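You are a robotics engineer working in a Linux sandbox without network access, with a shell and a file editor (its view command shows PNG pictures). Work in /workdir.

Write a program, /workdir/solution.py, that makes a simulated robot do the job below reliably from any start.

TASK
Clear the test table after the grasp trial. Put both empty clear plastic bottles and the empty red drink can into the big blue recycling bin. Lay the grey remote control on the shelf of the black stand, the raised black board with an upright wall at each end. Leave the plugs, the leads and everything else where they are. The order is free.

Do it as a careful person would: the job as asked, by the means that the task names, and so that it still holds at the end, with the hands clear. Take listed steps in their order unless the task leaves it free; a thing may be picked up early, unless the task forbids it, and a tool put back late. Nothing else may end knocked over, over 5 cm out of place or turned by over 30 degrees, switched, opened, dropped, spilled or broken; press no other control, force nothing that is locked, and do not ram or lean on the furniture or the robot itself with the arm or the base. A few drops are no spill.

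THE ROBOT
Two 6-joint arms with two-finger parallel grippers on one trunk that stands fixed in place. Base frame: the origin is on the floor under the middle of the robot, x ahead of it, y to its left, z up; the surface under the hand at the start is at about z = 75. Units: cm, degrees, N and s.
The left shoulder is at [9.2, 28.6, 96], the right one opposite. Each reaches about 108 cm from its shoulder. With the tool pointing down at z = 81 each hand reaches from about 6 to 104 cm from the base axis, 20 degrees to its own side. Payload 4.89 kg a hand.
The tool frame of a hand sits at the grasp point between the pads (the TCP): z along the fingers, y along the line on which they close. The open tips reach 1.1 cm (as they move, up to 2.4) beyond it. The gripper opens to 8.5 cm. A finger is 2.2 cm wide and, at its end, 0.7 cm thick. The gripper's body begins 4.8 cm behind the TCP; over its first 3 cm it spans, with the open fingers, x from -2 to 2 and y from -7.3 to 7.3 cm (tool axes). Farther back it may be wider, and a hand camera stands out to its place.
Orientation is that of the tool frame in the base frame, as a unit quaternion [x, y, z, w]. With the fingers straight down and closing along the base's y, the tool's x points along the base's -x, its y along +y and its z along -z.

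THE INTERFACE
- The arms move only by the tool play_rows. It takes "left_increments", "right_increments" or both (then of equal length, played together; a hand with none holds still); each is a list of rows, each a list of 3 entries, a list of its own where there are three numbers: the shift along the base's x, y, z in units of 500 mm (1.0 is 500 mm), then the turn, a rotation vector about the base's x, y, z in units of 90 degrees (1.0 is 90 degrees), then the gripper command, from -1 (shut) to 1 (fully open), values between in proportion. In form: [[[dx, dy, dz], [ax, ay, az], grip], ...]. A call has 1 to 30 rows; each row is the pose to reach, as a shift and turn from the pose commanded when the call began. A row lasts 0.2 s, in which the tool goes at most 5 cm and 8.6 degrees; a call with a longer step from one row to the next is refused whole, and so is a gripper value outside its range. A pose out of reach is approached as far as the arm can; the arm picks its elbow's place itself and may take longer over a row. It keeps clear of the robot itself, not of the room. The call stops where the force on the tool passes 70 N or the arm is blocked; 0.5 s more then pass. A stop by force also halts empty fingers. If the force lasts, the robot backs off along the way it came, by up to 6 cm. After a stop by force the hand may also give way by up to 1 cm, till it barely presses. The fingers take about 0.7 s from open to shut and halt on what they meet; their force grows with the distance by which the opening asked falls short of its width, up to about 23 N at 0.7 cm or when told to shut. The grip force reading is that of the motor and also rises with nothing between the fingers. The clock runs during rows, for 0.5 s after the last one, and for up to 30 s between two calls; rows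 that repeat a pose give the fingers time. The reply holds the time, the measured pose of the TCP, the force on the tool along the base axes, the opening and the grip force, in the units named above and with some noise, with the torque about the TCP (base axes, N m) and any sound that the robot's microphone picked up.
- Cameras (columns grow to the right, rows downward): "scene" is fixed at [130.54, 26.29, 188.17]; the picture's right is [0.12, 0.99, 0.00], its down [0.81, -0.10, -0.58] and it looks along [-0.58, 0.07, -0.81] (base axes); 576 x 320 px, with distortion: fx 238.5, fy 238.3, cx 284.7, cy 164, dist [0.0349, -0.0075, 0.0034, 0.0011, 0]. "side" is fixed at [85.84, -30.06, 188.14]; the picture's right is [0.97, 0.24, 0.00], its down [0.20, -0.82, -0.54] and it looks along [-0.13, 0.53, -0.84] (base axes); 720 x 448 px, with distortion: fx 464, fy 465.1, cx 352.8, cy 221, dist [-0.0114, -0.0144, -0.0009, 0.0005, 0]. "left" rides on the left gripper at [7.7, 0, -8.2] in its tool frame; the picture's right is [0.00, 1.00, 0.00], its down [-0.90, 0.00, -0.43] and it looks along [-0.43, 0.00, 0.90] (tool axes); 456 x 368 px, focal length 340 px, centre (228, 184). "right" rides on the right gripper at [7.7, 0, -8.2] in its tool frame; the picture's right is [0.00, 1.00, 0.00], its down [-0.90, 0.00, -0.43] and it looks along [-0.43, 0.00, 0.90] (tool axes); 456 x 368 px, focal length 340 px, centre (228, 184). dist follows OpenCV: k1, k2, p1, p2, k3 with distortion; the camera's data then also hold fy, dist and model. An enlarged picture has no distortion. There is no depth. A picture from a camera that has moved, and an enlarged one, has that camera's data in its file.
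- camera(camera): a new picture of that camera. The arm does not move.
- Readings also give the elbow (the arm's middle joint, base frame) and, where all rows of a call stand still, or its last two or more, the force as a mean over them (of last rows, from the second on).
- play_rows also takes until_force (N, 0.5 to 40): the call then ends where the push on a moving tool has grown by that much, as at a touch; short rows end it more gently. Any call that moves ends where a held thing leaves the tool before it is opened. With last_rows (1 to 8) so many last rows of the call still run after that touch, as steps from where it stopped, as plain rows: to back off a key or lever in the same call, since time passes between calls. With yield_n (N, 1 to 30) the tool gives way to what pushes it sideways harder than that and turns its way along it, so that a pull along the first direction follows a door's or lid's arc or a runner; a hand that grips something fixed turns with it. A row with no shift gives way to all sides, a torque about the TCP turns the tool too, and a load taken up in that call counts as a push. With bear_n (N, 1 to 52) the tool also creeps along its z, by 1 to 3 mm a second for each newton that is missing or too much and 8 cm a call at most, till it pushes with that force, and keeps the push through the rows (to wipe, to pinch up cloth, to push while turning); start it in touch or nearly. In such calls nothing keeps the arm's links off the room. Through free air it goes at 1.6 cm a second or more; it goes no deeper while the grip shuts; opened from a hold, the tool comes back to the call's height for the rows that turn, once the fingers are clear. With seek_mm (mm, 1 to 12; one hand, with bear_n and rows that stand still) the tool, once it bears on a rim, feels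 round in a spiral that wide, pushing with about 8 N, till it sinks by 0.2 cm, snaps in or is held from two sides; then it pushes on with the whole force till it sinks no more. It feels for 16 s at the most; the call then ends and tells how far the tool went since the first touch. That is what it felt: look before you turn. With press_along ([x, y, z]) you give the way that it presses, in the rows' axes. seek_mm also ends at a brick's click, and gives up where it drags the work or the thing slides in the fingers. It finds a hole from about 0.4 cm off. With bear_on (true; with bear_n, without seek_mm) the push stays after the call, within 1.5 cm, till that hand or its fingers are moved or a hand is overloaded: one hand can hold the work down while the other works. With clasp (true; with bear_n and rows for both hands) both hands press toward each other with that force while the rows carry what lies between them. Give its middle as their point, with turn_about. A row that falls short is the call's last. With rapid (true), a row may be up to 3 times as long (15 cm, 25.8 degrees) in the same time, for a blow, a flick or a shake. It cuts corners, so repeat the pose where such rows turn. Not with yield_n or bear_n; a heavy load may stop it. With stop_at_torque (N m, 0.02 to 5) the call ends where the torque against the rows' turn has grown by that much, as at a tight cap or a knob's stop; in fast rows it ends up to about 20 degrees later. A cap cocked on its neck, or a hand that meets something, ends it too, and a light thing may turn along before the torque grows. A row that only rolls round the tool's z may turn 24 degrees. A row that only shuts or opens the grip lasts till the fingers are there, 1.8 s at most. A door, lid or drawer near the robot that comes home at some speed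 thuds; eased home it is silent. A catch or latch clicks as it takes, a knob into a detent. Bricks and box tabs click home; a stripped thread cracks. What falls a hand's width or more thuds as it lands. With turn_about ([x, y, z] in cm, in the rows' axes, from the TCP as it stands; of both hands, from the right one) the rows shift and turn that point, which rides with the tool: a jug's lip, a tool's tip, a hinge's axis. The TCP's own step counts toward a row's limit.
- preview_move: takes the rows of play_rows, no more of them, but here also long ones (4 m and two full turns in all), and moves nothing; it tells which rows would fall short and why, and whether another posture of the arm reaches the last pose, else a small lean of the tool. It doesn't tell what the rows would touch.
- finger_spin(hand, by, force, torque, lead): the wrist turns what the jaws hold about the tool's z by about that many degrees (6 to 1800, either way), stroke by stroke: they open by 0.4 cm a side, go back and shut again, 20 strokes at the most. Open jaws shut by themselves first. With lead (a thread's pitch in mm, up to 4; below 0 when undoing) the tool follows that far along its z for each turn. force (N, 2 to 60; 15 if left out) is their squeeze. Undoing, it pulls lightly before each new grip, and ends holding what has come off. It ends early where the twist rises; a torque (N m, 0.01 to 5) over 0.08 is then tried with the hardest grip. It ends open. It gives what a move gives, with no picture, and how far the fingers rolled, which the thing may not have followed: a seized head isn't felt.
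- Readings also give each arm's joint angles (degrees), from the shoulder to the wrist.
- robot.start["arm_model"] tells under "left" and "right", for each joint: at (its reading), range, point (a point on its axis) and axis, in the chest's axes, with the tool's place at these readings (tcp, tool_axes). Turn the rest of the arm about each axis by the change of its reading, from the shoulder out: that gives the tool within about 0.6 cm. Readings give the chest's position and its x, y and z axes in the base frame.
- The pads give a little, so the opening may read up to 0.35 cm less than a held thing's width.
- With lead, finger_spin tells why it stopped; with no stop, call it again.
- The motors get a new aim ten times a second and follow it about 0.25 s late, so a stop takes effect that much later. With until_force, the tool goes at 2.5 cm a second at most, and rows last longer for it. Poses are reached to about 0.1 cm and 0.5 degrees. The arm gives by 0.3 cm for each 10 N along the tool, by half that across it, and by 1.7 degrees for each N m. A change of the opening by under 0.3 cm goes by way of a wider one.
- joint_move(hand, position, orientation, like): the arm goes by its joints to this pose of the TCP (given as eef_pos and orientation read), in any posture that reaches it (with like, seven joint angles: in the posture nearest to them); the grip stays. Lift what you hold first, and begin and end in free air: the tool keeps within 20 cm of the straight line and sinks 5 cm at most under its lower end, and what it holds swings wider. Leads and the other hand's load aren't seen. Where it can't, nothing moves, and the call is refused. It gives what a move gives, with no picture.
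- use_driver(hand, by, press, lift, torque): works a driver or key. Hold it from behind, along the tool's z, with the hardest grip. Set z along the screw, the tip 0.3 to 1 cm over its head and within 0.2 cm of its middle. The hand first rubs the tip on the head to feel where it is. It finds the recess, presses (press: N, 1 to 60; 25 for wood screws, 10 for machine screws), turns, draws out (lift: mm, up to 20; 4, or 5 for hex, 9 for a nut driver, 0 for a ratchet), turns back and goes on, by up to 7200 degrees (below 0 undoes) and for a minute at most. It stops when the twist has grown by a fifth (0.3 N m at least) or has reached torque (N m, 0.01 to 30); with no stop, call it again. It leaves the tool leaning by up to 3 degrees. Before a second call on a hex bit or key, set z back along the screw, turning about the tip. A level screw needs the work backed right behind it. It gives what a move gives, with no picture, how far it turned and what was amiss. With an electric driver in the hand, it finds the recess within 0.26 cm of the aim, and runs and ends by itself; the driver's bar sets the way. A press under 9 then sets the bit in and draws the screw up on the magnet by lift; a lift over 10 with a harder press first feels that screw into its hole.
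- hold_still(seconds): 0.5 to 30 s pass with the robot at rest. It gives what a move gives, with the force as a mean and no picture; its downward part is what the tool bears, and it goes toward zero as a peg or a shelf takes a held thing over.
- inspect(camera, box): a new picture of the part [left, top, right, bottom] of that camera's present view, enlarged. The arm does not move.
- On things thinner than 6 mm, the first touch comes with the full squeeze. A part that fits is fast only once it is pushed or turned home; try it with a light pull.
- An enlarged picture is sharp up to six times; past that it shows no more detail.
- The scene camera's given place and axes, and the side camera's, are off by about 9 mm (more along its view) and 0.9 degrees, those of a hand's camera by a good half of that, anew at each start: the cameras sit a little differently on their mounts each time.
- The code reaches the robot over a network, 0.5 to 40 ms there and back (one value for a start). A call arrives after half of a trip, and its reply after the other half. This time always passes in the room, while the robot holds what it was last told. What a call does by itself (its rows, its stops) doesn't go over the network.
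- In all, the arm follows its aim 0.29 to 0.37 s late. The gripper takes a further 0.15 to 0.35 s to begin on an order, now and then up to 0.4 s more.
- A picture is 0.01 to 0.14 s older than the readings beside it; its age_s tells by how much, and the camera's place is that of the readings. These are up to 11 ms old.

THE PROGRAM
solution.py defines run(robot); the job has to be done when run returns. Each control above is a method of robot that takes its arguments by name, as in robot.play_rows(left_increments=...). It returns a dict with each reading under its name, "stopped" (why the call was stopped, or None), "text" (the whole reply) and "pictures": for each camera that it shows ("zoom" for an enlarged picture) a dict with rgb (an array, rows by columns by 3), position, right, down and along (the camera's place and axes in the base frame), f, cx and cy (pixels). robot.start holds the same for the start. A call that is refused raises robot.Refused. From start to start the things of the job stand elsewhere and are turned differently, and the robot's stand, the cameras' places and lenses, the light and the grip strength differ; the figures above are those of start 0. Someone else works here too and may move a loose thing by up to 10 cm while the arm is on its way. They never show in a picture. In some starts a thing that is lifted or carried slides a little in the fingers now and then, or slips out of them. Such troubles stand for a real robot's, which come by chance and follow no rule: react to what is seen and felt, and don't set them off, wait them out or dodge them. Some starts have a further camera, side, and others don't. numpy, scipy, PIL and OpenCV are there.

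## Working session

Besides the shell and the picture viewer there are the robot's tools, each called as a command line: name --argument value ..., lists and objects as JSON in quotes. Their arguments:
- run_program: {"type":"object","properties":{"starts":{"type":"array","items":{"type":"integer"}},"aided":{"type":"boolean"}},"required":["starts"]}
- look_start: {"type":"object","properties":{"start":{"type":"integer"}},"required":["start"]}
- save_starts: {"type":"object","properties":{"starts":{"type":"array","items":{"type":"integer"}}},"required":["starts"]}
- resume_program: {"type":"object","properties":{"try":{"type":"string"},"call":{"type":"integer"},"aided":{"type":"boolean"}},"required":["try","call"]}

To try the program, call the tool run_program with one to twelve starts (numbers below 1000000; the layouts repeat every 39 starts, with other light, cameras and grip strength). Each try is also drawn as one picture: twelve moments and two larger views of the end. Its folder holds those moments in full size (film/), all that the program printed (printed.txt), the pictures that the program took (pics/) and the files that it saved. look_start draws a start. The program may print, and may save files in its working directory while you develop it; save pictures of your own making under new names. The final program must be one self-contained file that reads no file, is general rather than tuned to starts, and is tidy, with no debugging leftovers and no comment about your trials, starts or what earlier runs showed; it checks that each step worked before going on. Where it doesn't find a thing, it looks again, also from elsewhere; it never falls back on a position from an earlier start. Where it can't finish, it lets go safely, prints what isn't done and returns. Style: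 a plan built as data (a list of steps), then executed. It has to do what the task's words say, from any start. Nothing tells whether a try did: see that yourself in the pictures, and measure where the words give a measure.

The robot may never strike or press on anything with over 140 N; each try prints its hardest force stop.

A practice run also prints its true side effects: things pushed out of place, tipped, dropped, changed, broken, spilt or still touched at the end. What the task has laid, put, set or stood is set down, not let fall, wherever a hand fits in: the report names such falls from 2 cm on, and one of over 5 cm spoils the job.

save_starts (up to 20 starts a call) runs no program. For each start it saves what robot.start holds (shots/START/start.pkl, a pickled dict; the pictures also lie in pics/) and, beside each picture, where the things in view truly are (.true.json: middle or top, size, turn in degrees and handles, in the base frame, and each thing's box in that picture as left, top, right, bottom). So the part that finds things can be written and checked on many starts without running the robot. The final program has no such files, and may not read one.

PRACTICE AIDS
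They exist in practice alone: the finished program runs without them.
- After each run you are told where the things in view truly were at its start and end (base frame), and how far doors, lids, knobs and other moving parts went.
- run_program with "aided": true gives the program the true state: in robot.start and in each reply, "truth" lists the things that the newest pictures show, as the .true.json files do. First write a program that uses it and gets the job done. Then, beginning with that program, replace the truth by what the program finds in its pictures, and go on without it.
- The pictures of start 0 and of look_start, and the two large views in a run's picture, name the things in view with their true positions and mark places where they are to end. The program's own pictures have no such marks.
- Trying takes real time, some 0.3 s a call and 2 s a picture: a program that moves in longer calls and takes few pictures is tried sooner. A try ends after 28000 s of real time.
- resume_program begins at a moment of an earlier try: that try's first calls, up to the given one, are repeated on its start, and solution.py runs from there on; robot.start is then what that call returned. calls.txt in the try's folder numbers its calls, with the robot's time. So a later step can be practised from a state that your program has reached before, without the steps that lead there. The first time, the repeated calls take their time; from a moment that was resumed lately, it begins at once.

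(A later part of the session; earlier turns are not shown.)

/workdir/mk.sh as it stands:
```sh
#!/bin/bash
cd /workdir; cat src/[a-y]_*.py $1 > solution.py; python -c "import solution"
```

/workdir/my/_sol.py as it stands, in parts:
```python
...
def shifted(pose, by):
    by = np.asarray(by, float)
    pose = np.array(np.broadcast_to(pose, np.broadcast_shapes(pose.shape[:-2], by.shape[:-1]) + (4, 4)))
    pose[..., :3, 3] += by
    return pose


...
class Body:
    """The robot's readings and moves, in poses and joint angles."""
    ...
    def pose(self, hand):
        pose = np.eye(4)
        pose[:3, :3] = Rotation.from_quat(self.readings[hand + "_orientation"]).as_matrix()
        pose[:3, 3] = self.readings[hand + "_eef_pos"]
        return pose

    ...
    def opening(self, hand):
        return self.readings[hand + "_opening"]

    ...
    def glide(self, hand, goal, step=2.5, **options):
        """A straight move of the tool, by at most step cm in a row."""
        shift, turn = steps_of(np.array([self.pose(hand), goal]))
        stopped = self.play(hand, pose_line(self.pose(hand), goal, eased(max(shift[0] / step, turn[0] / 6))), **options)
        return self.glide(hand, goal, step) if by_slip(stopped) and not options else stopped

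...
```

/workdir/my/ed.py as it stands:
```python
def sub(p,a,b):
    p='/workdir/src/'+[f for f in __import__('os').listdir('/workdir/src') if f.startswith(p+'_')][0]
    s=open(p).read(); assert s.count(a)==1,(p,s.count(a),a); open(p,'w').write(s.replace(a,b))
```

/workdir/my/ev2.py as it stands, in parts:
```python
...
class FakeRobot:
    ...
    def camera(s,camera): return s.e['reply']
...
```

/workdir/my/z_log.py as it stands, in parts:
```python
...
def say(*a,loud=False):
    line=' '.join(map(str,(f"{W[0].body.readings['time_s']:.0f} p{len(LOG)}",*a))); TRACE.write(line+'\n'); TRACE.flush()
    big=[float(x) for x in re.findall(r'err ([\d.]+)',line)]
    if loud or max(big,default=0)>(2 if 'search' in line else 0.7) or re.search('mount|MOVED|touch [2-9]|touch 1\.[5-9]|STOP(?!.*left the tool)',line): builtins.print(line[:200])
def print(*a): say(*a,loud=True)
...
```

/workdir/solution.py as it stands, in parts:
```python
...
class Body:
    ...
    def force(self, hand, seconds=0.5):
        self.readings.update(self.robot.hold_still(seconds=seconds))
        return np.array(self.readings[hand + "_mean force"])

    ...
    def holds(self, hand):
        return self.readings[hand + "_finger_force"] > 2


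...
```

```bash
cd /workdir; cat src/a_kin.py src/b_world.py
```

```text
import itertools
from dataclasses import dataclass, field, replace
from functools import partial

import cv2
import numpy as np
from scipy.optimize import minimize
from scipy.spatial.transform import Rotation

# ---------------------------------------------------------------- geometry (cm, degrees, N)

X, Y, Z = np.eye(3)


def unit(v):
    return v / np.maximum(np.linalg.norm(v, axis=-1, keepdims=True), 1e-9)


def dot(a, b):
    return (a * b).sum(-1)


def level(heading):
    """The level unit vector with this heading."""
    a = np.radians(heading)
    return np.stack([np.cos(a), np.sin(a), np.zeros_like(a)], -1)


def frame(origin, x, z):
    """4x4 poses from origins and x and z axes."""
    origin, x, z = np.broadcast_arrays(np.asarray(origin, float), x, z)
    pose = np.zeros(origin.shape[:-1] + (4, 4))
    pose[..., :3, :] = np.stack([x, np.cross(z, x), z, origin], -1)
    pose[..., 3, 3] = 1
    return pose


def turned(rotation_vector):
    pose = np.eye(4)
    pose[:3, :3] = Rotation.from_rotvec(rotation_vector, degrees=True).as_matrix()
    return pose


def shifted(pose, by):
    by = np.asarray(by, float)
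    pose = np.array(np.broadcast_to(pose, np.broadcast_shapes(pose.shape[:-2], by.shape[:-1]) + (4, 4)))
    pose[..., :3, 3] += by
    return pose


def place_points(pose, points):
    return points @ np.swapaxes(pose[..., :3, :3], -1, -2) + pose[..., None, :3, 3]


def grid(*values):
    """All combinations of the values, one array for each."""
    return np.array(list(itertools.product(*values)), float).T


# ---------------------------------------------------------------- the arms

HANDS = {"left": np.array([1.0, -1, 1]), "right": np.array([1.0, 1, 1])}  # the left arm mirrors the right
SHOULDER = np.array([6.0, -42.0, 96.0])
UPPER_ARM, FOREARM, SIDE_STEP, WRIST_STEP, TOOL_LENGTH = 42.5, 39.2, 13.4, 10.0, 24.2
JOINT_LOW = np.array([-120, -70, 7, -60, 22, -170.0])
JOINT_HIGH = np.array([120, 108, 160, 215, 158, 170.0])
FULL_OPENING = 8.5


def other(hand):
    return "left" if hand == "right" else "right"


def arm_chain(hand, joints):
    """The joint centres, the axis of the pitch joints and the tool's pose."""
    pan, lift, bend, pitch, swing, roll = (np.radians(joints[..., i, None]) for i in range(6))
    out = np.cos(pan) * X + np.sin(pan) * Y
    side = np.cross(Z, out)
    elbow = SHOULDER + UPPER_ARM * (np.sin(lift) * out + np.cos(lift) * Z)
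    wrist = elbow + FOREARM * (np.sin(lift + bend) * out + np.cos(lift + bend) * Z)
    dip = lift + bend - pitch
    link = np.cos(dip) * out - np.sin(dip) * Z
    knuckle = wrist + SIDE_STEP * side + WRIST_STEP * link
    z = np.cos(swing) * side - np.sin(swing) * (np.sin(dip) * out + np.cos(dip) * Z)
    x = -np.cos(roll) * link - np.sin(roll) * np.cross(z, link)
    m = HANDS[hand]
    tool = frame((knuckle + TOOL_LENGTH * z) * m, x * m, z * m)
    return (SHOULDER + 0 * elbow) * m, elbow * m, wrist * m, knuckle * m, side * m, tool


def tool_pose(hand, joints):
    return arm_chain(hand, joints)[-1]


def solve_joints(hand, pose):
    """Elbow-up joint angles for tool poses; NaN where there are none."""
    x, z, tcp = (pose[..., :3, i] * HANDS[hand] for i in (0, 2, 3))
    knuckle = tcp - TOOL_LENGTH * z - SHOULDER
    with np.errstate(invalid="ignore", divide="ignore"):
        pan = np.arctan2(knuckle[..., 1], knuckle[..., 0]) - np.arcsin(
            SIDE_STEP / np.hypot(knuckle[..., 0], knuckle[..., 1]))
        out = level(np.degrees(pan))
        swing = np.arccos(dot(z, np.cross(Z, out)))
        dip = np.arctan2(-dot(z, out), -z[..., 2])
        link = np.cos(dip)[..., None] * out - np.sin(dip)[..., None] * Z
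        wrist = knuckle - WRIST_STEP * link
        reach, rise = dot(wrist, out), wrist[..., 2]
        bend = np.arccos((reach ** 2 + rise ** 2 - UPPER_ARM ** 2 - FOREARM ** 2) / (2 * UPPER_ARM * FOREARM))
        lift = np.arctan2(reach, rise) - np.arctan2(FOREARM * np.sin(bend), UPPER_ARM + FOREARM * np.cos(bend))
        roll = np.arctan2(-dot(x, np.cross(z, link)), -dot(x, link))
    joints = np.degrees(np.stack([pan, lift, bend, lift + bend - dip, swing, roll], -1))
    return np.where(allowed(joints)[..., None], joints, np.nan)


def allowed(joints):
    """Within the joints' ranges and away from the postures in which the arm cannot follow a path."""
    lift, bend, pitch = (np.radians(joints[..., i]) for i in (1, 2, 3))
    ahead = UPPER_ARM * np.sin(lift) + FOREARM * np.sin(lift + bend) + WRIST_STEP * np.cos(lift + bend - pitch)
    return ((joints >= JOINT_LOW) & (joints <= JOINT_HIGH)).all(-1) & (ahead > 8)


def tip_reach(opening):
    """How far the fingertips lie beyond the TCP; they swing forward as they shut."""
    return np.sqrt(5.75 ** 2 - (opening / 2 - 0.55) ** 2) - 3.3


def hand_balls(opening):
    """Balls (x, y, z, radius) in the tool frame that cover the gripper and its camera."""
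    half, tip = opening / 2, tip_reach(opening)
    balls = [(0, 0, -17.5, 4.2), (0, 0, -14, 4.2), (0, 0, -11, 4.2), (0, 0, -8.8, 3.9), (0, 0, -6.8, 2.2),
             (8.3, 0, -9.4, 2.2), (5.5, 0, -11, 1.4)]
    for s in (-1, 1):
        balls += [(-4.6, s, -8.2, 1.7), (-4.6, s, -11, 1.7), (0, s * 3.2, -7, 2.2),
                  (0, s * (4.6 + 0.1 * opening), -7 + 0.25 * (FULL_OPENING - opening), 2.0),
                  (0, s * (half + 1.6), tip - 5.4, 1.7)]
        balls += [(x, s * (half + 0.35), tip - back, 0.45) for x in (-0.7, 0.7) for back in (0.4, 1.6, 3)]
    return np.array(balls)


def arm_balls(hand, joints):
    """Centres and radii of balls that cover the arm's links, from the shoulder on, and the tool's pose."""
    shoulder, elbow, wrist, knuckle, side, tool = arm_chain(hand, joints)
    link = unit(knuckle - wrist - SIDE_STEP * side)
    links = [(shoulder + 12.5 * side, shoulder + 17.5 * side, 6.0, 2),
             (shoulder + 12.5 * side, elbow + 12.5 * side, 5.8, 10),
             (shoulder + 17.5 * side, elbow + 18.5 * side, 6.0, 10),
             (elbow + 2.0 * side, elbow + 7.5 * side, 5.8, 2),
             (elbow + 0.7 * side, wrist + 0.7 * side + 4.2 * unit(wrist - elbow), 4.7, 11),
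             (wrist - 2.0 * side, wrist + 10.5 * side, 4.2, 5),
             (wrist + SIDE_STEP * side - 2 * link, knuckle, 4.3, 4),
             (knuckle - 2.5 * tool[..., :3, 2], knuckle + 3 * tool[..., :3, 2], 4.2, 2)]
    centres = [a[..., None, :] + np.linspace(0, 1, n)[:, None] * (b - a)[..., None, :] for a, b, _, n in links]
    return np.concatenate(centres, -2), np.concatenate([[r] * n for _, _, r, n in links]), tool


# ---------------------------------------------------------------- the things and the room

TABLE = 75.0
BIN_HEIGHT, BIN_RIM, BIN_FOOT, BIN_FLOOR = 27.0, 12.0, 9.5, TABLE + 0.4
SHELF_HEIGHT, SHELF_LENGTH, SHELF_WIDTH, WALL_HEIGHT, WALL_THICKNESS = 25.6, 51.6, 30.0, 40.6, 1.2

# A thing's frame lies in its middle, with x along its length (toward the cap or the lid).
# Outlines give the radius, or the remote's half width, along x.
OUTLINES = {
    "bottle": np.array([(-10.15, 2.7), (-9.4, 3.2), (3.8, 3.2), (5.6, 2.6), (7.4, 1.4), (8.4, 1.4), (8.5, 1.55),
                        (10.15, 1.55)]),
    "can": np.array([(-6.1, 2.6), (-5.3, 3.3), (4.6, 3.3), (5.8, 2.7), (6.1, 2.7)]),
    "remote": np.array([(-9.2, 1.0), (-8.5, 2.0), (-7.5, 2.5), (-6.5, 2.65), (6.5, 2.65), (7.5, 2.5), (8.5, 2.0),
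                        (9.2, 1.0)]),
}
REMOTE_THICKNESS = 1.9
BALLS = {
    "bottle": np.array([(x, 0, 0, 3.3) for x in (-7.2, -4.5, -2, 0.5, 3.2)] + [(6.5, 0, 0, 2.1), (8.9, 0, 0, 1.6)]),
    "can": np.array([(x, 0, 0, 3.4) for x in (-3, -1, 1, 3)]),
    "remote": np.array([(x, y, 0, 1.05) for x in np.linspace(-8.1, 8.1, 7) for y in (-1.6, 1.6)]),
}

# Boxes (x from, to, y from, to, height from, to) to keep out of, measured from the foot of the stand's middle.
FURNITURE = np.array([
    (-27.1, -25.7, -15.2, 15.2, 0, 40.8),   # the stand's near wall
    (25.7, 27.1, -15.2, 15.2, 0, 40.8),     # its far wall
    (-27, 27, -15.2, 15.2, 0, 25.6),        # its shelf and what is under it
    (-27, 27, -21, -15, 0, 2),              # its base plate
    (-8, 27, -19, -15, 0, 9),               # the leads that hang out of it
    (-8, 27, -22, -15, 0, 5),
    (-21, 100, -126, -68, 35, 41),          # the raised desk
    (-8, 30, -130, -73, 0, 41),             # its struts
    (-20, 5, -90, -74, 15, 41),
    (5, 20, -74, -65, 20, 42),              # the leads that hang from it
    (-46, 15, -131, -71, 0, 10),            # the rails and the box under it
    (-47, -31, -128, -102, 0, 20),          # the stop button
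    (26, 41, -59, -43, 0, 100),             # the pole
    (2, 41, -65, -40, 80, 120),             # its lamp
    (24, 35, -82, -22, 0, 5),               # its rail
    (31, 80, -50, 0, 0, 40),                # the computer
    (-52.5, -46, -47, -33.5, 0, 3),         # the two junction boxes
    (-52.5, -46, -71.5, -58, 0, 3),
    (-52.5, -39, 33, 54, 0, 10),            # the toys and the turntable
    (-35, 12, 32, 82, 0, 8),
    (-42, -6, 49, 82, 0, 6),
    (-18, -4, 60, 74, 0, 36),
], float)
# Parts of the table without leads, measured in the same way.
BARE_SPOTS = np.array([*itertools.product((-62,), range(-64, 33, 8)), *itertools.product((-53, -44), range(-8, 25, 8))], float)
# The robot's own plate, shoulders and mast, in the base frame (heights from the table).
TRUNK = np.array([(-16, 17.5, -56, 56, -10, 5), (-1.5, 13.5, -49.5, -34.5, 0, 15), (-1.5, 13.5, 34.5, 49.5, 0, 15),
                  (-13, -5, -4, 4, 0, 80), (-17, 2, -12, 12, 70, 92)], float)
FAR_TABLE = np.array([(60, 200, -200, 200, 0, 43)], float)  # kept out of until the stand is found
PARKED = np.array([-5, -25, 60, 35, 90, 0.0])
ARM_MARGIN, HAND_MARGIN, SELF_MARGIN = 1.0, 0.5, 2.5


@dataclass(eq=False)
class Thing:
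    kind: str
    pose: np.ndarray
    setbacks: int = 0

    @property
    def middle(self):
        return self.pose[:3, 3]

    @property
    def axis(self):
        return self.pose[:3, 0]

    @property
    def standing(self):
        return abs(self.axis[2]) > 0.7


def box_distance(points, boxes):
    nearest = np.full(points.shape[:-1], np.inf, points.dtype)
    x, y, z = (np.ascontiguousarray(points[..., i]) for i in range(3))
    for x0, x1, y0, y1, z0, z1 in boxes.tolist():
        a, b, c = np.maximum(x0 - x, x - x1), np.maximum(y0 - y, y - y1), np.maximum(z0 - z, z - z1)
        outside = np.sqrt(np.maximum(a, 0) ** 2 + np.maximum(b, 0) ** 2 + np.maximum(c, 0) ** 2)
        nearest = np.minimum(nearest, outside + np.minimum(np.maximum(np.maximum(a, b), c), 0))
    return nearest


def ball_distance(points, centres, radii):
    squares = dot(points, points)[..., None] - 2 * points @ np.swapaxes(centres, -1, -2)
    return (np.sqrt(np.maximum(squares + dot(centres, centres)[..., None, :], 0)) - radii).min(-1)


def bin_distance(points, spot):
    """Distance from the wall of the bin that stands at this spot."""
    radius, height = np.hypot(points[..., 0] - spot[0], points[..., 1] - spot[1]), points[..., 2] - TABLE
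    on_wall = np.clip(height, 0, BIN_HEIGHT - 0.3)
    wall = BIN_FOOT + 0.4 + (BIN_RIM - BIN_FOOT - 0.8) * on_wall / BIN_HEIGHT
    return np.hypot(radius - wall, height - on_wall) - 0.45


@dataclass
class World:
    """What is known of the room."""
    stand: np.ndarray = None
    bin: np.ndarray = None
    things: list = field(default_factory=list)
    joints: dict = field(default_factory=lambda: dict.fromkeys(HANDS, PARKED))
    floor: float = TABLE                          # the hands stay above it; raised while things may stand about unseen
    shunned: list = field(default_factory=list)   # the reaches that did not work

    def without(self, thing):
        return replace(self, things=[t for t in self.things if t is not thing])

    def in_bin(self, thing):
        return np.linalg.norm(thing.middle[:2] - self.bin) < BIN_FOOT

    def outside_bin(self):
        return replace(self, things=[t for t in self.things if not self.in_bin(t)])

    def from_stand(self, point):
        return (point - self.stand[:3, 3]) @ self.stand[:3, :3]

    def on_table(self, point):
        x, y, _ = self.from_stand(point)
        return -84 < x < 40 and -128 < y < 90

    def over_shelf(self, point, border):
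        x, y, _ = self.from_stand(point)
        return abs(x) < SHELF_LENGTH / 2 - border and abs(y) < SHELF_WIDTH / 2 - border

    def on_shelf(self, thing):
        return thing.middle[2] > TABLE + SHELF_HEIGHT and self.over_shelf(thing.middle, 3)

    def in_place(self, thing):
        return self.on_shelf(thing) if thing.kind == "remote" else self.in_bin(thing)

    def with_bin_at(self, spot):
        by = np.r_[spot - self.bin, 0]
        things = [Thing(t.kind, shifted(t.pose, by)) if self.in_bin(t) else t for t in self.things]
        return replace(self, bin=spot, things=things)

    def distance(self, points):
        """Distance from the furniture, the bin and the loose things."""
        if self.stand is None:
            nearest = box_distance(points - TABLE * Z, FAR_TABLE)
        else:
            nearest = box_distance(place_points(np.linalg.inv(self.stand), points).astype(np.float32), FURNITURE)
        if self.bin is not None:
            nearest = np.minimum(nearest, bin_distance(points, self.bin))
        for thing in self.things:
            balls = BALLS[thing.kind]
            nearest = np.minimum(nearest, ball_distance(points, place_points(thing.pose, balls[:, :3]), balls[:, 3]))
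        return nearest

    def clearance(self, hand, joints, opening=FULL_OPENING, load=None):
        """The room to spare in each posture, beyond the margins. load: balls in the tool frame."""
        joints = np.asarray(joints, float)
        spare = np.full(joints.shape[:-1], -99.0)
        valid = allowed(joints)
        if valid.any():
            parts = np.array_split(joints[valid], valid.sum() // 400 + 1)
            spare[valid] = np.concatenate([self._clearance(hand, part, opening, load) for part in parts])
        return spare

    def _clearance(self, hand, joints, opening, load):
        links, link_radii, tool = arm_balls(hand, joints)
        balls = hand_balls(opening)
        margins = np.where(balls[:, 3] < 1, 0, HAND_MARGIN)  # the fingertips may come close
        if load is not None:
            balls, margins = np.vstack([balls, load]), np.r_[margins, np.zeros(len(load))]
        gripper = place_points(tool, balls[:, :3])
        points, radii = np.concatenate([links, gripper], 1), np.r_[link_radii, balls[:, 3]]
        near = len(link_radii) - 14  # the shoulder, the upper arm, the elbow and the forearm
        floors = np.where(np.arange(len(radii)) < near, TABLE, self.floor)
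        room = np.minimum(self.distance(points), points[..., 2] - floors) - radii
        room -= np.r_[np.full(len(link_radii), ARM_MARGIN), margins]
        idle, idle_radii, idle_tool = arm_balls(other(hand), self.joints[other(hand)])
        idle = np.vstack([idle, place_points(idle_tool, np.array([(0, 0, -14.0), (0, 0, -5)]))])
        to_idle = ball_distance(points, idle, np.r_[idle_radii, 10, 9]) - radii - 2 * SELF_MARGIN
        to_own = ball_distance(gripper, links[:, :near], link_radii[:near]) - balls[:, 3] - SELF_MARGIN
        outer = np.linalg.norm(points - SHOULDER * HANDS[hand], axis=-1) > 24
        to_trunk = np.where(outer, box_distance((points - TABLE * Z).astype(np.float32), TRUNK) - radii - SELF_MARGIN, 99)
        return np.concatenate([room, to_idle, to_own, to_trunk], 1).min(1)


# ---------------------------------------------------------------- paths

SWEEP = np.array([1.5, 1.5, 1.0, 0.6, 0.5, 0.3])  # cm that the hand or its load moves for a degree of each joint


def joint_line(a, b, step=1.5):
    return np.linspace(a, b, int(np.linalg.norm((b - a) * SWEEP) / step) + 2)


def find_path(start, goal, clearance, rng):
    """Joint waypoints from start to goal with room to spare all along, or None."""
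    ends = clearance(np.array([start, goal]))
    if ends[1] < -0.5:
        return None
    for margin in (4.0, 2.0, 0.5):
        def free(a, b):
            line = joint_line(a, b)
            # the wanted margin fades toward ends that have less
            ramps = [end - 0.3 + 0.15 * np.maximum(np.linalg.norm((line - q) * SWEEP, axis=1) - 3, 0)
                     for end, q in zip(ends, (start, goal))]
            return (clearance(line) >= np.minimum(margin, np.minimum(*ramps))).all()

        path = [start, goal] if free(start, goal) else grow_trees(start, goal, free, rng)
        if path:
            return shorten(path, free, rng)
    return None


def grow_trees(start, goal, free, rng):
    """Random trees from both ends, until they meet."""
    trees = [[[start]], [[goal]]]
    for turn in range(250):
        grown, facing = trees[turn % 2], trees[1 - turn % 2]
        aim = start + rng.random() * (goal - start) + rng.normal(0, 10 + turn / 6, 6) - (0, 12, 0, 0, 0, 0)
        aim = np.clip(aim, JOINT_LOW, JOINT_HIGH)
        branch = min(grown, key=lambda b: np.linalg.norm((b[-1] - aim) * SWEEP))
        node = branch[-1] + (aim - branch[-1]) * min(1, 25 / np.linalg.norm((aim - branch[-1]) * SWEEP))
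        if free(branch[-1], node):
            grown.append(branch + [node])
            mate = min(facing, key=lambda b: np.linalg.norm((b[-1] - node) * SWEEP))
            if free(node, mate[-1]):
                path = grown[-1] + mate[::-1]
                return path[::-1] if turn % 2 else path
    return None


def shorten(path, free, rng):
    """Drops the waypoints that are not needed and draws the others toward the straight line."""
    for _ in range(12):
        i = 1
        while i < len(path) - 1:
            before, here, after = path[i - 1:i + 2]
            if free(before, after):
                del path[i]
                continue
            lengths = [np.linalg.norm((q - here) * SWEEP) for q in (before, after)]
            straight = before + (after - before) * lengths[0] / sum(lengths)
            nearer = here + (straight - here) * rng.random(6) * 0.7
            if free(before, nearer) and free(nearer, after):
                path[i] = nearer
            i += 1
    return path
```

```bash
cd /workdir; ls runs/018_start52; grep -n "" runs/018_start52/calls.txt | tail -32 | cut -c1-260
```

```text
calls.txt
eyes.pkl
film
film.png
log.pkl
pics
printed.txt
solution.py
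trace.txt
114:114 306.5 s play_rows
115:115 308.2 s play_rows
116:116 308.2 s camera
117:117 308.4 s inspect
118:118 315.8 s play_rows
119:119 315.8 s camera
120:120 323.0 s play_rows
121:121 329.7 s play_rows
122:122 329.7 s camera
123:123 333.7 s play_rows
124:124 338.6 s play_rows
125:125 339.6 s play_rows
126:126 341.3 s play_rows
127:127 341.3 s inspect
128:128 347.7 s play_rows
129:129 349.7 s play_rows
130:130 349.8 s camera
131:131 359.1 s play_rows
132:132 359.1 s camera
133:133 363.9 s play_rows
134:134 366.2 s play_rows
135:135 367.9 s play_rows
136:136 370.0 s play_rows
137:137 377.9 s play_rows
138:138 382.7 s play_rows
139:139 384.2 s play_rows
140:140 385.9 s play_rows
141:141 392.9 s play_rows
142:142 394.3 s play_rows
143:143 396.0 s play_rows
144:144 396.0 s camera
145:145 401.6 s play_rows
```

```bash
cd /workdir; sed -i "s/re.search('mount|MOVED/re.search(r'mount|MOVED/" my/z_log.py
cat > my/z_p1.py <<'EOF'


def run(robot):
    body=Body(robot); hand='right'
    body.grip[hand]=5.3-16/28
    def show(tag):
        r=robot.camera(camera=hand); body.readings.update({k:v for k,v in r.items()})
        t=[t for t in r.get('truth',[]) if t['name']=='remote control']
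        p=body.pose(hand)
        print(tag,p[:3,3].round(2),body.opening(hand),body.readings[hand+'_finger_force'],body.readings[hand+'_ft_force'],[(np.round(u['centre'],2).tolist(),u['tilt'],u['yaw']) for u in t])
    show('start'); print(body.pose(hand).round(2))
    start=body.pose(hand)
    for i in range(1,8):
        goal=shifted(start,(-start[:3,2]*0+start[:3,2]*3-5*Z)*i/7)
        s=body.glide(hand,goal,step=0.5,until_force=4)
        show(f'{i} {s}')
        if s: break
EOF
./mk.sh my/z_p1.py
```

```text
(no output)
```

resume_program --try "018_start52" --call 137 --aided true

```text
start 52: the program ran to its end; ended at 388 s after 15 calls; force stops 0; side effects: remote is still touched; picture: runs/019_start52/film.png
truly, at the start (base frame, cm): water bottle middle [69.4, -34.9, 78.1], turned -121.0 degrees; recycling bin middle [31.7, -1.4, 88.5], turned 25.0 degrees; water bottle middle [83.1, -19.7, 78.1], turned -21.0 degrees; drink can middle [65.4, 12.1, 81.1], turned -7.0 degrees; remote control middle [98.3, -29.9, 75.9], turned -93.0 degrees; black stand shelf top [96.8, 14.8, 100.6], turned -90.0 degrees
truly, at the end (base frame, cm): water bottle middle [31.6, 3.7, 85.5], turned -83.0 degrees; recycling bin middle [31.7, -1.4, 88.5], turned 25.0 degrees; water bottle middle [36.7, -4.1, 85.5], turned 15.0 degrees; drink can middle [27.5, -3.3, 81.5], turned -136.0 degrees; remote control middle [82.2, 14.7, 101.6], turned -96.0 degrees; black stand shelf top [96.8, 14.8, 100.6], turned -90.0 degrees; remote dimmer button middle [80.8, 12.2, 102.5], slid to -0.0 (shut 0.0, open 0.1); remote brighter button middle [83.1, 12.0, 102.5], slid to -0.0 (shut 0.0, open 0.1); remote page two button middle [81.0, 14.7,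 102.5], slid to -0.0 (shut 0.0, open 0.1); remote page one button middle [83.3, 14.5, 102.5], slid to -0.0 (shut 0.0, open 0.1); remote power button middle [81.5, 8.7, 102.5], slid to -0.0 (shut 0.0, open 0.1); remote page four button middle [81.3, 17.2, 102.5], slid to -0.0 (shut 0.0, open 0.1); remote page three button middle [83.6, 17.0, 102.5], slid to -0.0 (shut 0.0, open 0.1); hook-up wire middle [99.3, 0.9, 83.8]; hook-up wire middle [98.1, 0.0, 82.0]; hook-up wire middle [98.2, -0.5, 81.7]
truly, parts that move: rail carriage slides from 0 (shut) to 90 (open) mm: 0 at the start, 0 to 0 on the way, 0 at the end; remote page four button slides from 0 (shut) to 1 (open) mm: -0 at the start, -0 to -0 on the way, -0 at the end; remote page two button slides from 0 (shut) to 1 (open) mm: -0 at the start, -0 to -0 on the way, -0 at the end; remote dimmer button slides from 0 (shut) to 1 (open) mm: -0 at the start, -0 to -0 on the way, -0 at the end; remote page three button slides from 0 (shut) to 1 (open) mm: -0 at the start, -0 to -0 on the way, -0 at the end; remote page one button slides from 0 (shut) to 1 (open) mm: -0 at the start, -0 to -0 on the way, -0 at the end; remote brighter button slides from 0 (shut) to 1 (open) mm: -0 at the start, -0 to -0 on the way, -0 at the end; remote power button slides from 0 (shut) to 1 (open) mm: -0 at the start, -0 to -0 on the way, -0 at the end
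start [ 81.68  10.41 111.6 ] 5.32 22.7 [0.0, -0.1, -0.4] [([82.0, 13.0, 108.7], 3, -96.0)]
[[-1.000e-01 -9.900e-01  7.000e-02  8.168e+01]
 [-8.400e-01  1.200e-01  5.300e-01  1.041e+01]
 [-5.300e-01 -1.000e-02 -8.500e-01  1.116e+02]
 [ 0.000e+00  0.000e+00  0.000e+00  1.000e+00]]
1 None [ 81.69  10.61 110.64] 5.32 22.0 [0.1, 0.0, -0.3] [([82.0, 13.3, 107.7], 3, -96.0)]
2 None [ 81.7   10.85 109.4 ] 5.32 22.0 [0.8, 0.2, -1.4] [([82.0, 13.5, 106.5], 3, -96.0)]
3 None [ 81.82  11.05 108.43] 5.32 22.4 [0.3, 0.3, -1.0] [([82.1, 13.7, 105.5], 3, -96.0)]
4 None [ 81.7   11.38 107.24] 5.32 22.0 [-0.7, 0.3, -2.4] [([82.0, 14.0, 104.4], 3, -96.0)]
5 None [ 81.87  11.48 106.24] 5.32 22.3 [0.5, -1.3, 0.1] [([82.2, 14.1, 103.3], 3, -95.0)]
6 None [ 81.89  11.82 105.15] 5.32 22.0 [0.0, -0.7, -0.2] [([82.2, 14.5, 102.3], 3, -96.0)]
7 stopped in row 5 (right hand): the force on the tool changed by as much as was asked; the commanded pose now lies on the row's line, as far along as the tool got [ 81.88  12.01 104.28] 5.32 22.6 [0.4, 0.5, -0.3] [([82.2, 14.7, 101.6], 0, -96.0)]
```

```bash
cd /workdir; cat src/e_view.py src/f_find.py src/g_eyes.py
```

```text
# ---------------------------------------------------------------- pictures

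def ramp(value, low, high):
    return np.clip((value - low) / (high - low), 0, 1)


def white_of(rgb):
    """The colour of the table, which is the brightest large surface in a picture."""
    pixels = rgb[::3, ::3].reshape(-1, 3).astype(np.float32)
    brightness = pixels.mean(1)
    top = np.percentile(brightness, 92)
    bright = pixels[(brightness > 0.7 * top) & (brightness <= top) & (pixels.max(1) < 252)]
    return np.median(bright / bright.mean(1, keepdims=True), 0) * top


def disc(size):
    return cv2.getStructuringElement(cv2.MORPH_ELLIPSE, [int(size) | 1] * 2)


def colour_maps(rgb, white, scale):
    """How much each pixel looks like the things that matter. scale: pixels in a cm."""
    colours = (cv2.GaussianBlur(rgb.astype(np.float32), (0, 0), 0.7) + 4) / white
    r, g, b = np.moveaxis(colours, -1, 0)
    high, low = colours.max(-1), colours.min(-1)
    plain = ramp(1 - low / high, 0.3, 0.2)
    lit = cv2.morphologyEx(high, cv2.MORPH_CLOSE, np.ones([int(7.5 * scale) | 1] * 2, np.uint8))
    unlit = cv2.morphologyEx(high, cv2.MORPH_OPEN, np.ones([int(12 * scale) | 1] * 2, np.uint8))
    return {
        "shade": -np.log(low),
        "dark": ramp(high, 0.9, 0.2),
        "black": ramp(high, 0.7, 0.45),
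        "grey": plain * ramp(high / lit, 0.86, 0.74) * ramp(high, 0.25, 0.33),
        "pale": plain * ramp(high / unlit, 1.3, 1.7),
        "blue": ramp(1 - np.maximum(r, g) / b, 0.08, 0.2) * ramp(high, 0.1, 0.16),
        "label": ramp(1 - r / np.minimum(g, b), 0.06, 0.2) * ramp(g / b, 0.6, 0.72) * ramp(high, 0.3, 0.4),
        "red": ramp(1 - np.maximum(g, b) / r, 0.06, 0.2) * ramp((g - b) / np.maximum(r - b, 0.01), 0.55, 0.4) * ramp(high, 0.12, 0.18),
    }


class View:
    """A picture with its camera's pose. Pixels that are covered up count as unknown."""

    def __init__(self, picture, white, mount=np.eye(4)):
        self.pose = frame(picture["position"], unit(np.array(picture["right"])), unit(np.array(picture["along"]))) @ mount
        self.eye, self.focal = self.pose[:3, 3], picture["f"]
        self.centre = np.array([picture["cx"], picture["cy"]]) - 0.5
        self.scale = self.focal / np.clip(self.depth(self.point_at(self.centre, TABLE + 3)), 15, 250)
        self.maps = colour_maps(picture["rgb"], white, self.scale)

    def depth(self, points):
        return np.maximum((points - self.eye) @ self.pose[:3, 2], 1)

    def project(self, points):
        return self.centre + self.focal * (points - self.eye) @ self.pose[:3, :2] / self.depth(points)[..., None]

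    def point_at(self, pixel, height):
        """Where the ray through this pixel passes this height."""
        ray = self.pose[:3, :3] @ np.r_[pixel - self.centre, self.focal]
        return self.eye + ray * (height - self.eye[2]) / min(ray[2], -1e-3)

    def sample(self, colour, pixels):
        pixels = pixels.astype(np.float32)
        values = cv2.remap(self.maps[colour], pixels.reshape(1, -1, 2), None, cv2.INTER_LINEAR, borderValue=np.nan)
        return values.reshape(pixels.shape[:-1])

    def hull(self, points):
        """The closed outline of a convex set of points."""
        corners = cv2.convexHull(self.project(points).astype(np.float32))[:, 0]
        return np.vstack([corners, corners[:1]])

    def cover(self, solids):
        """Marks what lies behind these convex sets of points as unknown."""
        mask = np.zeros(self.maps["shade"].shape, np.uint8)
        for points in solids:
            if self.depth(points).min() > 1:
                cv2.fillConvexPoly(mask, np.round(self.hull(points)).astype(np.int32), 1)
        for values in self.maps.values():
            values[mask > 0] = np.nan

    def contrast(self, outline, colour, full, gaps):
        """For points all along an outline: how much more of the colour lies inside than outside."""
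        lengths = np.r_[0, np.cumsum(np.linalg.norm(np.diff(outline, axis=0), axis=1))]
        stations = np.linspace(0, lengths[-1], 161)
        line = np.stack([np.interp(stations, lengths, outline[:, i]) for i in (0, 1)], 1)
        outward = unit(np.diff(line, axis=0))[:, ::-1] * (1, -1) * np.sign(cv2.contourArea(outline.astype(np.float32), True))
        steps = np.multiply.outer(np.outer((-1, 1), gaps), outward)
        inside, outside = self.sample(colour, (line[1:] + line[:-1]) / 2 + steps)
        return np.clip((inside - outside) / full, -1, 1)


def solid(outline, sides=32):
    """Points on the surface that an outline of (x, radius) pairs sweeps around the x axis."""
    around = level(np.arange(sides) * 360 / sides)[:, [2, 0, 1]]
    return np.concatenate([x * X + radius * around for x, radius in outline])


# The edge of an open finger's pad as its hand's camera sees it: x, y and z in the tool frame.
PAD_EDGE = np.array([(1.0, 4.85, 0.93), (1.0, 4.25, 0.93), (0.7, 4.25, 1.1), (-0.7, 4.25, 1.1), (-0.98, 4.25, 0.98),
                     (-1.1, 4.25, 0.7), (-1.1, 4.25, -0.8)])


def search_simplex(score, start, steps):
    """The values near start with the best score."""
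    simplex = start + np.vstack([np.zeros(len(start)), np.diag(steps)])
    options = {"initial_simplex": simplex, "xatol": 0.02, "fatol": 0.002, "maxfev": 200}
    return minimize(lambda values: -score(values), start, method="Nelder-Mead", options=options).x


def find_mount(pictures, white):
    """How a hand's camera is shifted on its mount, judged by where its pictures show the open fingers."""
    camera = dict(pictures[0], position=CAMERA[:3, 3], right=CAMERA[:3, 0], along=CAMERA[:3, 2])
    view = View(dict(camera, rgb=np.max([picture["rgb"] for picture in pictures], 0)), white)

    def score(shift, gaps):
        outlines = [view.project(PAD_EDGE * mirror - shift) for mirror in HANDS.values()]
        return np.nan_to_num([view.contrast(outline, "dark", 0.8, gaps) for outline in outlines]).mean()

    shifts = grid(*[np.arange(-1.2, 1.3, 0.3)] * 3).T
    shift = max(shifts, key=partial(score, gaps=(4, 8, 12)))
    for gaps in ((2, 4, 8), (1, 2)):
        shift = search_simplex(partial(score, gaps=gaps), shift, [0.1] * 3)
    return shifted(np.eye(4), shift @ CAMERA[:3, :3]), score(shift, (2, 3))


# ---------------------------------------------------------------- finding things in pictures

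SOLIDS = {
    "bottle": solid(OUTLINES["bottle"][:5], 24),
    "can": solid(OUTLINES["can"], 24),
    "remote": np.array([(x, side * y, z) for x, y in OUTLINES["remote"] for side in (-1, 1) for z in (-0.6, 0.75)]),
    "bin": solid([(0, BIN_FOOT), (BIN_HEIGHT - 0.8, BIN_RIM), (BIN_HEIGHT, BIN_RIM - 0.1)], 48),
}
# The coloured part of a wall, as (x, radius) pairs. The bottles' labels sit at two heights; a can may be either way up.
BANDS = {
    "bottle": np.array([[(-0.85, 3.15), (3.2, 3.15)], [(0.45, 3.15), (4.55, 3.15)]]),
    "can": np.array([[(-4.3, 3.2), (4.5, 3.2), (5.4, 2.8)], [(-5.4, 2.8), (-4.5, 3.2), (4.3, 3.2)]]),
}
COLOURS = {"bottle": "label", "can": "red", "remote": "grey", "bin": "blue"}
PATCH_AREAS = {"bottle": (3, 70), "can": (10, 200), "remote": (30, 300)}  # square cm
WIDE, NARROW = (0.4, 0.9, 1.6), (0.1, 0.25, 0.5)  # cm to either side of an outline at which colours are compared


def band_outline(view, pose, band):
    """The outline of the visible side of a band."""
    _, y, z = (view.eye - pose[:3, 3]) @ pose[:3, :3]
    spread = np.arccos(min(band[:, 1].max() / np.hypot(y, z), 0.99))
    around = level(np.degrees(np.arctan2(z, y) + np.linspace(-spread, spread, 13)))[:, [2, 0, 1]]
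    arcs = np.array([x * X + radius * around for x, radius in band])
    return view.project(place_points(pose, np.vstack([arcs[0], arcs[1:-1, -1], arcs[-1, ::-1], arcs[-2::-1, 0]])))


def cues(view, kind, band, pose, gaps):
    """The contrast along a thing's outlines, in its own colour and in shade."""
    gaps = np.maximum(np.multiply(gaps, view.focal / view.depth(pose[:3, 3])), 1)
    hull = view.hull(place_points(pose, SOLIDS[kind]))
    if kind == "remote":  # darker than the table, lighter than the shelf
        return [view.contrast(hull, "shade", 0.35 if pose[2, 3] < TABLE + SHELF_HEIGHT else -0.35, gaps)]
    if kind == "bin":
        return [view.contrast(hull, "blue", 1, gaps)]
    shade = view.contrast(hull, "shade", 0.2, gaps)
    return [view.contrast(band_outline(view, pose, band), COLOURS[kind], 1, gaps), abs(shade) if kind == "can" else shade]


def agreement(views, kind, band, pose, gaps):
    return sum(np.nansum(cue) / cue.size for view in views for cue in cues(view, kind, band, pose, gaps))


def moved(pose, values):
    """The pose shifted by x and y and, given a third value, turned about the vertical."""
    turn = turned(6 * values[2] * Z) if len(values) > 2 else np.eye(4)
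    return shifted(turn @ shifted(pose, -pose[:3, 3]), pose[:3, 3] + (values[0], values[1], 0))


def slide(score, pose, free):
    """Slides (and, with three free values, turns) a pose to where score(pose, gaps) is best."""
    for gaps, step in ((WIDE, 0.8), (NARROW, 0.2)):
        pose = moved(pose, search_simplex(lambda values: score(moved(pose, values), gaps), np.zeros(free), [step] * free))
    return pose


@dataclass
class Sighting:
    thing: Thing
    quality: float  # how well the pictures bear out its colour and its shape together, from 0 to 1
    cue: float      # the better of the two
    seen: float     # the share of the outlines that is in view


def fit(views, thing):
    """The best Sighting close to this pose of the thing."""
    sightings = []
    for band in BANDS.get(thing.kind, [None]):
        pose = slide(partial(agreement, views, thing.kind, band), thing.pose, 2 if thing.standing else 3)
        values = np.concatenate([cues(view, thing.kind, band, pose, (0.25, 0.6)) for view in views], 1)
        seen = np.isfinite(values).mean((1, 2))
        borne_out = np.maximum(np.nan_to_num(values).mean((1, 2)), 0) / np.maximum(seen, 0.5 / len(views))
        sightings.append(Sighting(Thing(thing.kind, pose), borne_out[0] * borne_out[-1], borne_out.max(), seen.mean()))
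    return max(sightings, key=lambda sighting: sighting.quality)


def still_there(view, thing):
    """Whether a view from very near shows the thing where it was measured."""
    sighting = fit([view], thing)
    along, *across = (sighting.thing.middle - thing.middle) @ thing.pose[:3, :3]
    return sighting.cue > 0.6 * min(sighting.seen, 0.5) and abs(along) < 2.2 and np.hypot(*across) < 1 and sighting.thing.axis @ thing.axis > 0.98


def patches(view, kind, floor):
    """The middles of the patches of this colour that are about as large as on a thing of this kind."""
    mask = (view.maps["pale" if kind == "remote" and floor > TABLE else COLOURS[kind]] > 0.5).astype(np.uint8)
    mask = cv2.morphologyEx(mask, cv2.MORPH_CLOSE, disc(view.scale * (0.5 if kind == "remote" else 1.2)))
    if kind == "remote":
        mask = cv2.morphologyEx(mask, cv2.MORPH_OPEN, disc(view.scale * 1.8))  # parts it from the leads
    _, _, stats, middles = cv2.connectedComponentsWithStats(mask)
    for pixels, middle in zip(stats[1:, cv2.CC_STAT_AREA], middles[1:]):
        if PATCH_AREAS[kind][0] < pixels * (view.depth(view.point_at(middle, floor + 3)) / view.focal) ** 2 < PATCH_AREAS[kind][1]:
            yield middle


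def guesses(view, kind, pixel, floor):
    """The ways in which a thing may lie or stand on this floor, with its colour at this pixel."""
    band = BANDS[kind].mean(0) if kind in BANDS else None
    along, radius = (band[:, 0].mean(), OUTLINES[kind][:, 1].max()) if kind in BANDS else (0, REMOTE_THICKNESS / 2)
    point = view.point_at(pixel, floor + radius)
    lying = [frame(point - (along + slid) * axis, axis, Z) for axis in level(np.arange(0, 360, 15.0)) for slid in (-1.2, 0, 1.2)]
    poses = [max(lying, key=lambda pose: agreement([view], kind, band, pose, WIDE))]
    if kind == "bottle":
        poses.append(frame(poses[0][:3] @ (2 * along, 0, 0, 1), -poses[0][:3, 0], Z))
    if kind in BANDS:
        point = view.point_at(pixel, floor + OUTLINES[kind][-1, 0] + along)
        poses.append(frame(point + 2.5 * unit((point - view.eye) * (1, 1, 0)) - along * Z, Z, X))
    return [Thing(kind, pose) for pose in poses]


def sight_things(view, world, kinds):
    """The best Sighting for each patch of colour that may be a thing on the table or on the shelf."""
    furniture = World(world.stand)
    for kind, floor in itertools.product(kinds, (TABLE, TABLE + SHELF_HEIGHT)):
        for pixel in patches(view, kind, floor):
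            over_shelf = world.over_shelf(view.point_at(pixel, TABLE + SHELF_HEIGHT + 1), 0)
            if over_shelf == (floor > TABLE) and world.on_table(view.point_at(pixel, floor + 3)):
                things = [t for t in guesses(view, kind, pixel, floor)
                          if furniture.distance(t.middle[None] + (t.middle[2] - floor) * Z) > -0.5]
                if things:
                    yield max((fit([view], thing) for thing in things), key=lambda sighting: sighting.quality)


def bin_at(spot):
    return Thing("bin", frame(np.r_[spot, TABLE], Z, X))


def sight_bin(views):
    """The best Sighting of the bin, begun from the largest blue patch in each view."""
    sightings = []
    for view in views:
        _, _, stats, middles = cv2.connectedComponentsWithStats((view.maps["blue"] > 0.5).astype(np.uint8))
        for pixel in middles[1:][np.argsort(-stats[1:, cv2.CC_STAT_AREA])[:1]]:
            spots = view.point_at(pixel, TABLE + 0.6 * BIN_HEIGHT)[:2] + grid(*[np.arange(-12, 13, 2)] * 2).T
            spot = max(spots, key=lambda spot: agreement([view], "bin", None, bin_at(spot).pose, (1, 2, 3)))
            sightings.append(fit([view], bin_at(spot)))
    return max(sightings, key=lambda sighting: sighting.quality * sighting.seen, default=None)


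def stray_in_bin(view, spot):
    """The place of the largest patch in the bin that is neither the bin's own blue nor covered up, or None."""
    inside = np.zeros(view.maps["blue"].shape, np.uint8)
    opening = np.r_[spot, TABLE + BIN_HEIGHT] + (BIN_RIM - 2) * level(np.arange(0, 360, 10.0))
    cv2.fillConvexPoly(inside, np.round(view.hull(opening)).astype(np.int32), 1)
    mask = cv2.morphologyEx(inside * (view.maps["blue"] < 0.7), cv2.MORPH_OPEN, disc(view.scale))
    _, _, stats, middles = cv2.connectedComponentsWithStats(mask)
    areas = stats[1:, cv2.CC_STAT_AREA] / view.scale ** 2
    if areas.max(initial=0) < 10:
        return None
    offset = view.point_at(middles[1 + areas.argmax()], TABLE + 6)[:2] - spot
    return spot + offset * min(1, 5 / np.linalg.norm(offset))


def stand_faces():
    """The stand's black faces, each as its normal and a grid of points from corner to corner."""
    end, side, outer = SHELF_LENGTH / 2, SHELF_WIDTH / 2, SHELF_LENGTH / 2 + WALL_THICKNESS
    boxes = [(-X, (-outer, -side, 0), (-outer, side, WALL_HEIGHT)), (X, (-end, -side, SHELF_HEIGHT), (-end, side, WALL_HEIGHT)),
             (Z, (-end, -side, SHELF_HEIGHT), (end, side, SHELF_HEIGHT)), (Y, (-outer, side, 0), (outer, side, SHELF_HEIGHT)),
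             (-X, (end, -side, SHELF_HEIGHT), (end, side, WALL_HEIGHT))]
    return [(normal, grid(*[np.unique(np.linspace(a, b, 7)) for a, b in zip(low, high)]).T) for normal, low, high in boxes]


STAND_FACES = stand_faces()


def stand_agreement(views, pose, gaps):
    """How well a stand at this pose explains the black in the views and its edges."""
    total = 0
    for view, (normal, points) in itertools.product(views, STAND_FACES):
        points = place_points(pose, points)
        if (view.eye - points[0]) @ pose[:3, :3] @ normal > 5 and view.depth(points).min() > 5:
            scale, outline = view.focal / view.depth(points).mean(), view.hull(points)
            edges = np.nan_to_num(view.contrast(outline, "black", 1, np.maximum(np.multiply(gaps, scale), 1))).mean()
            inside = view.project(0.85 * points + 0.15 * points.mean(0))
            white = np.nansum(1 - view.sample("black", inside)) / len(inside)
            total += (edges - white) * cv2.arcLength(outline, False) / scale / 100
    return total


def rough_stand(views):
    """The pose anywhere on the table that suits the stand best."""
    poses = frame(grid(np.arange(76, 120, 4), np.arange(-80, 90, 4), [TABLE]).T, X, Z)
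    pose = max(poses, key=lambda pose: stand_agreement(views, pose, (2, 4, 6)))
    return moved(pose, search_simplex(lambda v: stand_agreement(views, moved(pose, v), (1, 2, 3)), np.zeros(3), [2, 2, 0.5]))


def fit_stand(views, rough):
    """The stand's pose near a rough one, and how well it suits the views. It counts as turned only where that is plain."""
    score = partial(stand_agreement, views)
    poses = frame(rough[:3, 3] + grid(np.arange(-7.5, 8, 1.5), np.arange(-7.5, 8, 1.5), [0]).T, X, Z)
    square = slide(score, max(poses, key=partial(score, gaps=(1, 2, 3))), 2)
    askew = slide(score, square, 3)
    pose = askew if score(askew, NARROW) > 1.25 * score(square, NARROW) else square
    return pose, score(pose, WIDE) / len(views)


# ---------------------------------------------------------------- the cameras

CORNERS = unit(grid(*[(-1, 0, 1)] * 3).T)
FINGER = np.array([(x, y, z) for x in (-1.25, 1.25) for y, z in ((-0.1, 0.15), (0.9, 0.15), (-0.1, -5), (3.4, -5))])


def around(centres, radii):
    """For each ball, points that enclose it."""
    return centres[:, None] + (radii[:, None, None] + 1) * CORNERS


def shell(thing):
    """Points that enclose a thing."""
    balls = BALLS[thing.kind]
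    return around(place_points(thing.pose, balls[:, :3]), balls[:, 3]).reshape(-1, 3)


class Eyes:
    """Takes pictures and turns them into Views in which the robot itself is covered up."""

    def __init__(self, robot, body):
        self.robot, self.body = robot, body
        self.albums = {hand: [robot.start["pictures"][hand]] for hand in HANDS}
        self.whites = {"scene": white_of(robot.start["pictures"]["scene"]["rgb"])}
        self.mounts, self.calibrated = {}, set()

    def calibrate(self, hand, picture):
        """Learns the camera's white and its mount from one more picture of the open fingers."""
        album = self.albums[hand]
        album.append(picture)
        self.whites[hand] = white_of(np.vstack([picture["rgb"] for picture in album]))
        self.mounts[hand], quality = find_mount(album, self.whites[hand])
        if len(album) > 2 and quality > 0.88 or len(album) > 15:
            self.calibrated.add(hand)

    def robot_parts(self, but=None):
        parts = []
        for hand in HANDS:
            parts += list(around(*arm_balls(hand, self.body.joints(hand))[:2]))
            if hand != but:
                balls = hand_balls(self.body.opening(hand))
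                parts += list(around(place_points(self.body.pose(hand), balls[:, :3]), balls[:, 3]))
        return parts

    def from_hand(self, hand):
        picture = self.robot.camera(camera=hand)["pictures"][hand]
        if hand not in self.calibrated and self.body.opening(hand) > FULL_OPENING - 0.15:
            self.calibrate(hand, picture)
        view = View(picture, self.whites[hand], self.mounts[hand])
        finger = FINGER + (0, self.body.opening(hand) / 2, tip_reach(self.body.opening(hand)))
        fingers = [place_points(self.body.pose(hand), finger * mirror) for mirror in HANDS.values()]
        view.cover(fingers + self.robot_parts(but=hand))
        return view

    def from_afar(self, point=None, radius=32):
        """The scene camera's view, all of it or enlarged around a point."""
        scene = self.robot.start["pictures"]["scene"]
        size = np.array(scene["rgb"].shape[1::-1])
        box = np.r_[0, 0, size]
        if point is not None:
            x, y, depth = np.array([scene["right"], scene["down"], scene["along"]]) @ (point - scene["position"])
            half = np.minimum(radius * scene["f"] / depth / size[1], 0.5) * size
            middle = np.clip((scene["cx"], scene["cy"]) + scene["f"] * np.array([x, y]) / depth, half, size - half)
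            box = np.r_[middle - half, middle + half]
        picture = self.robot.inspect(camera="scene", box=np.round(box).astype(int).tolist())["pictures"]["zoom"]
        view = View(picture, self.whites["scene"])
        view.cover(self.robot_parts())
        return view
```

```bash
cd /workdir; rm -f src/z_probe.py trace.txt; cat > /tmp/e.py <<'EOF'
import sys; sys.path.insert(0,'/workdir/my')
from ed import sub
sub('h','''        if kind == "remote" and self.body.pose(hand)[2, 3] > reach.goal[2, 3] + 0.6:  # it hangs askew: lay it flat
            self.body.glide(hand, reach.goal, step=0.3, until_force=8)
''','''        askew = kind == "remote" and self.body.pose(hand)[2, 3] > reach.goal[2, 3] + 0.6
        if askew and self.body.holds(hand):
            self.body.glide(hand, reach.goal, step=0.3, until_force=8)
''')
sub('h','''    # -- the steps of the plan; each returns at once when its aim has been reached before
''','''    # -- the steps of the plan
''')
sub('f','''    along, *across = (sighting.thing.middle - thing.middle) @ thing.pose[:3, :3]
    return sighting.cue > 0.6 * min(sighting.seen, 0.5) and abs(along) < 2.2 and np.hypot(*across) < 1 and sighting.thing.axis @ thing.axis > 0.98
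''','''    along, *across = (sighting.thing.middle - thing.middle) @ thing.pose[:3, :3]
    unmoved = abs(along) < 2.2 and np.hypot(*across) < 1 and sighting.thing.axis @ thing.axis > 0.98
    return unmoved and sighting.cue > 0.6 * min(sighting.seen, 0.5)
''')
sub('c','''    def force(self, hand, seconds=0.5):
        self.readings.update(self.robot.hold_still(seconds=seconds))
        return np.array(self.readings[hand + "_mean force"])

''','')
EOF
python /tmp/e.py; ./mk.sh; grep -n "\.force(" solution.py; python -m pyflakes solution.py 2>&1 | head; awk 'length>130' solution.py | wc -l; awk 'length>120' solution.py | wc -l
```

```text
python3.13: No module named pyflakes
4
26
```

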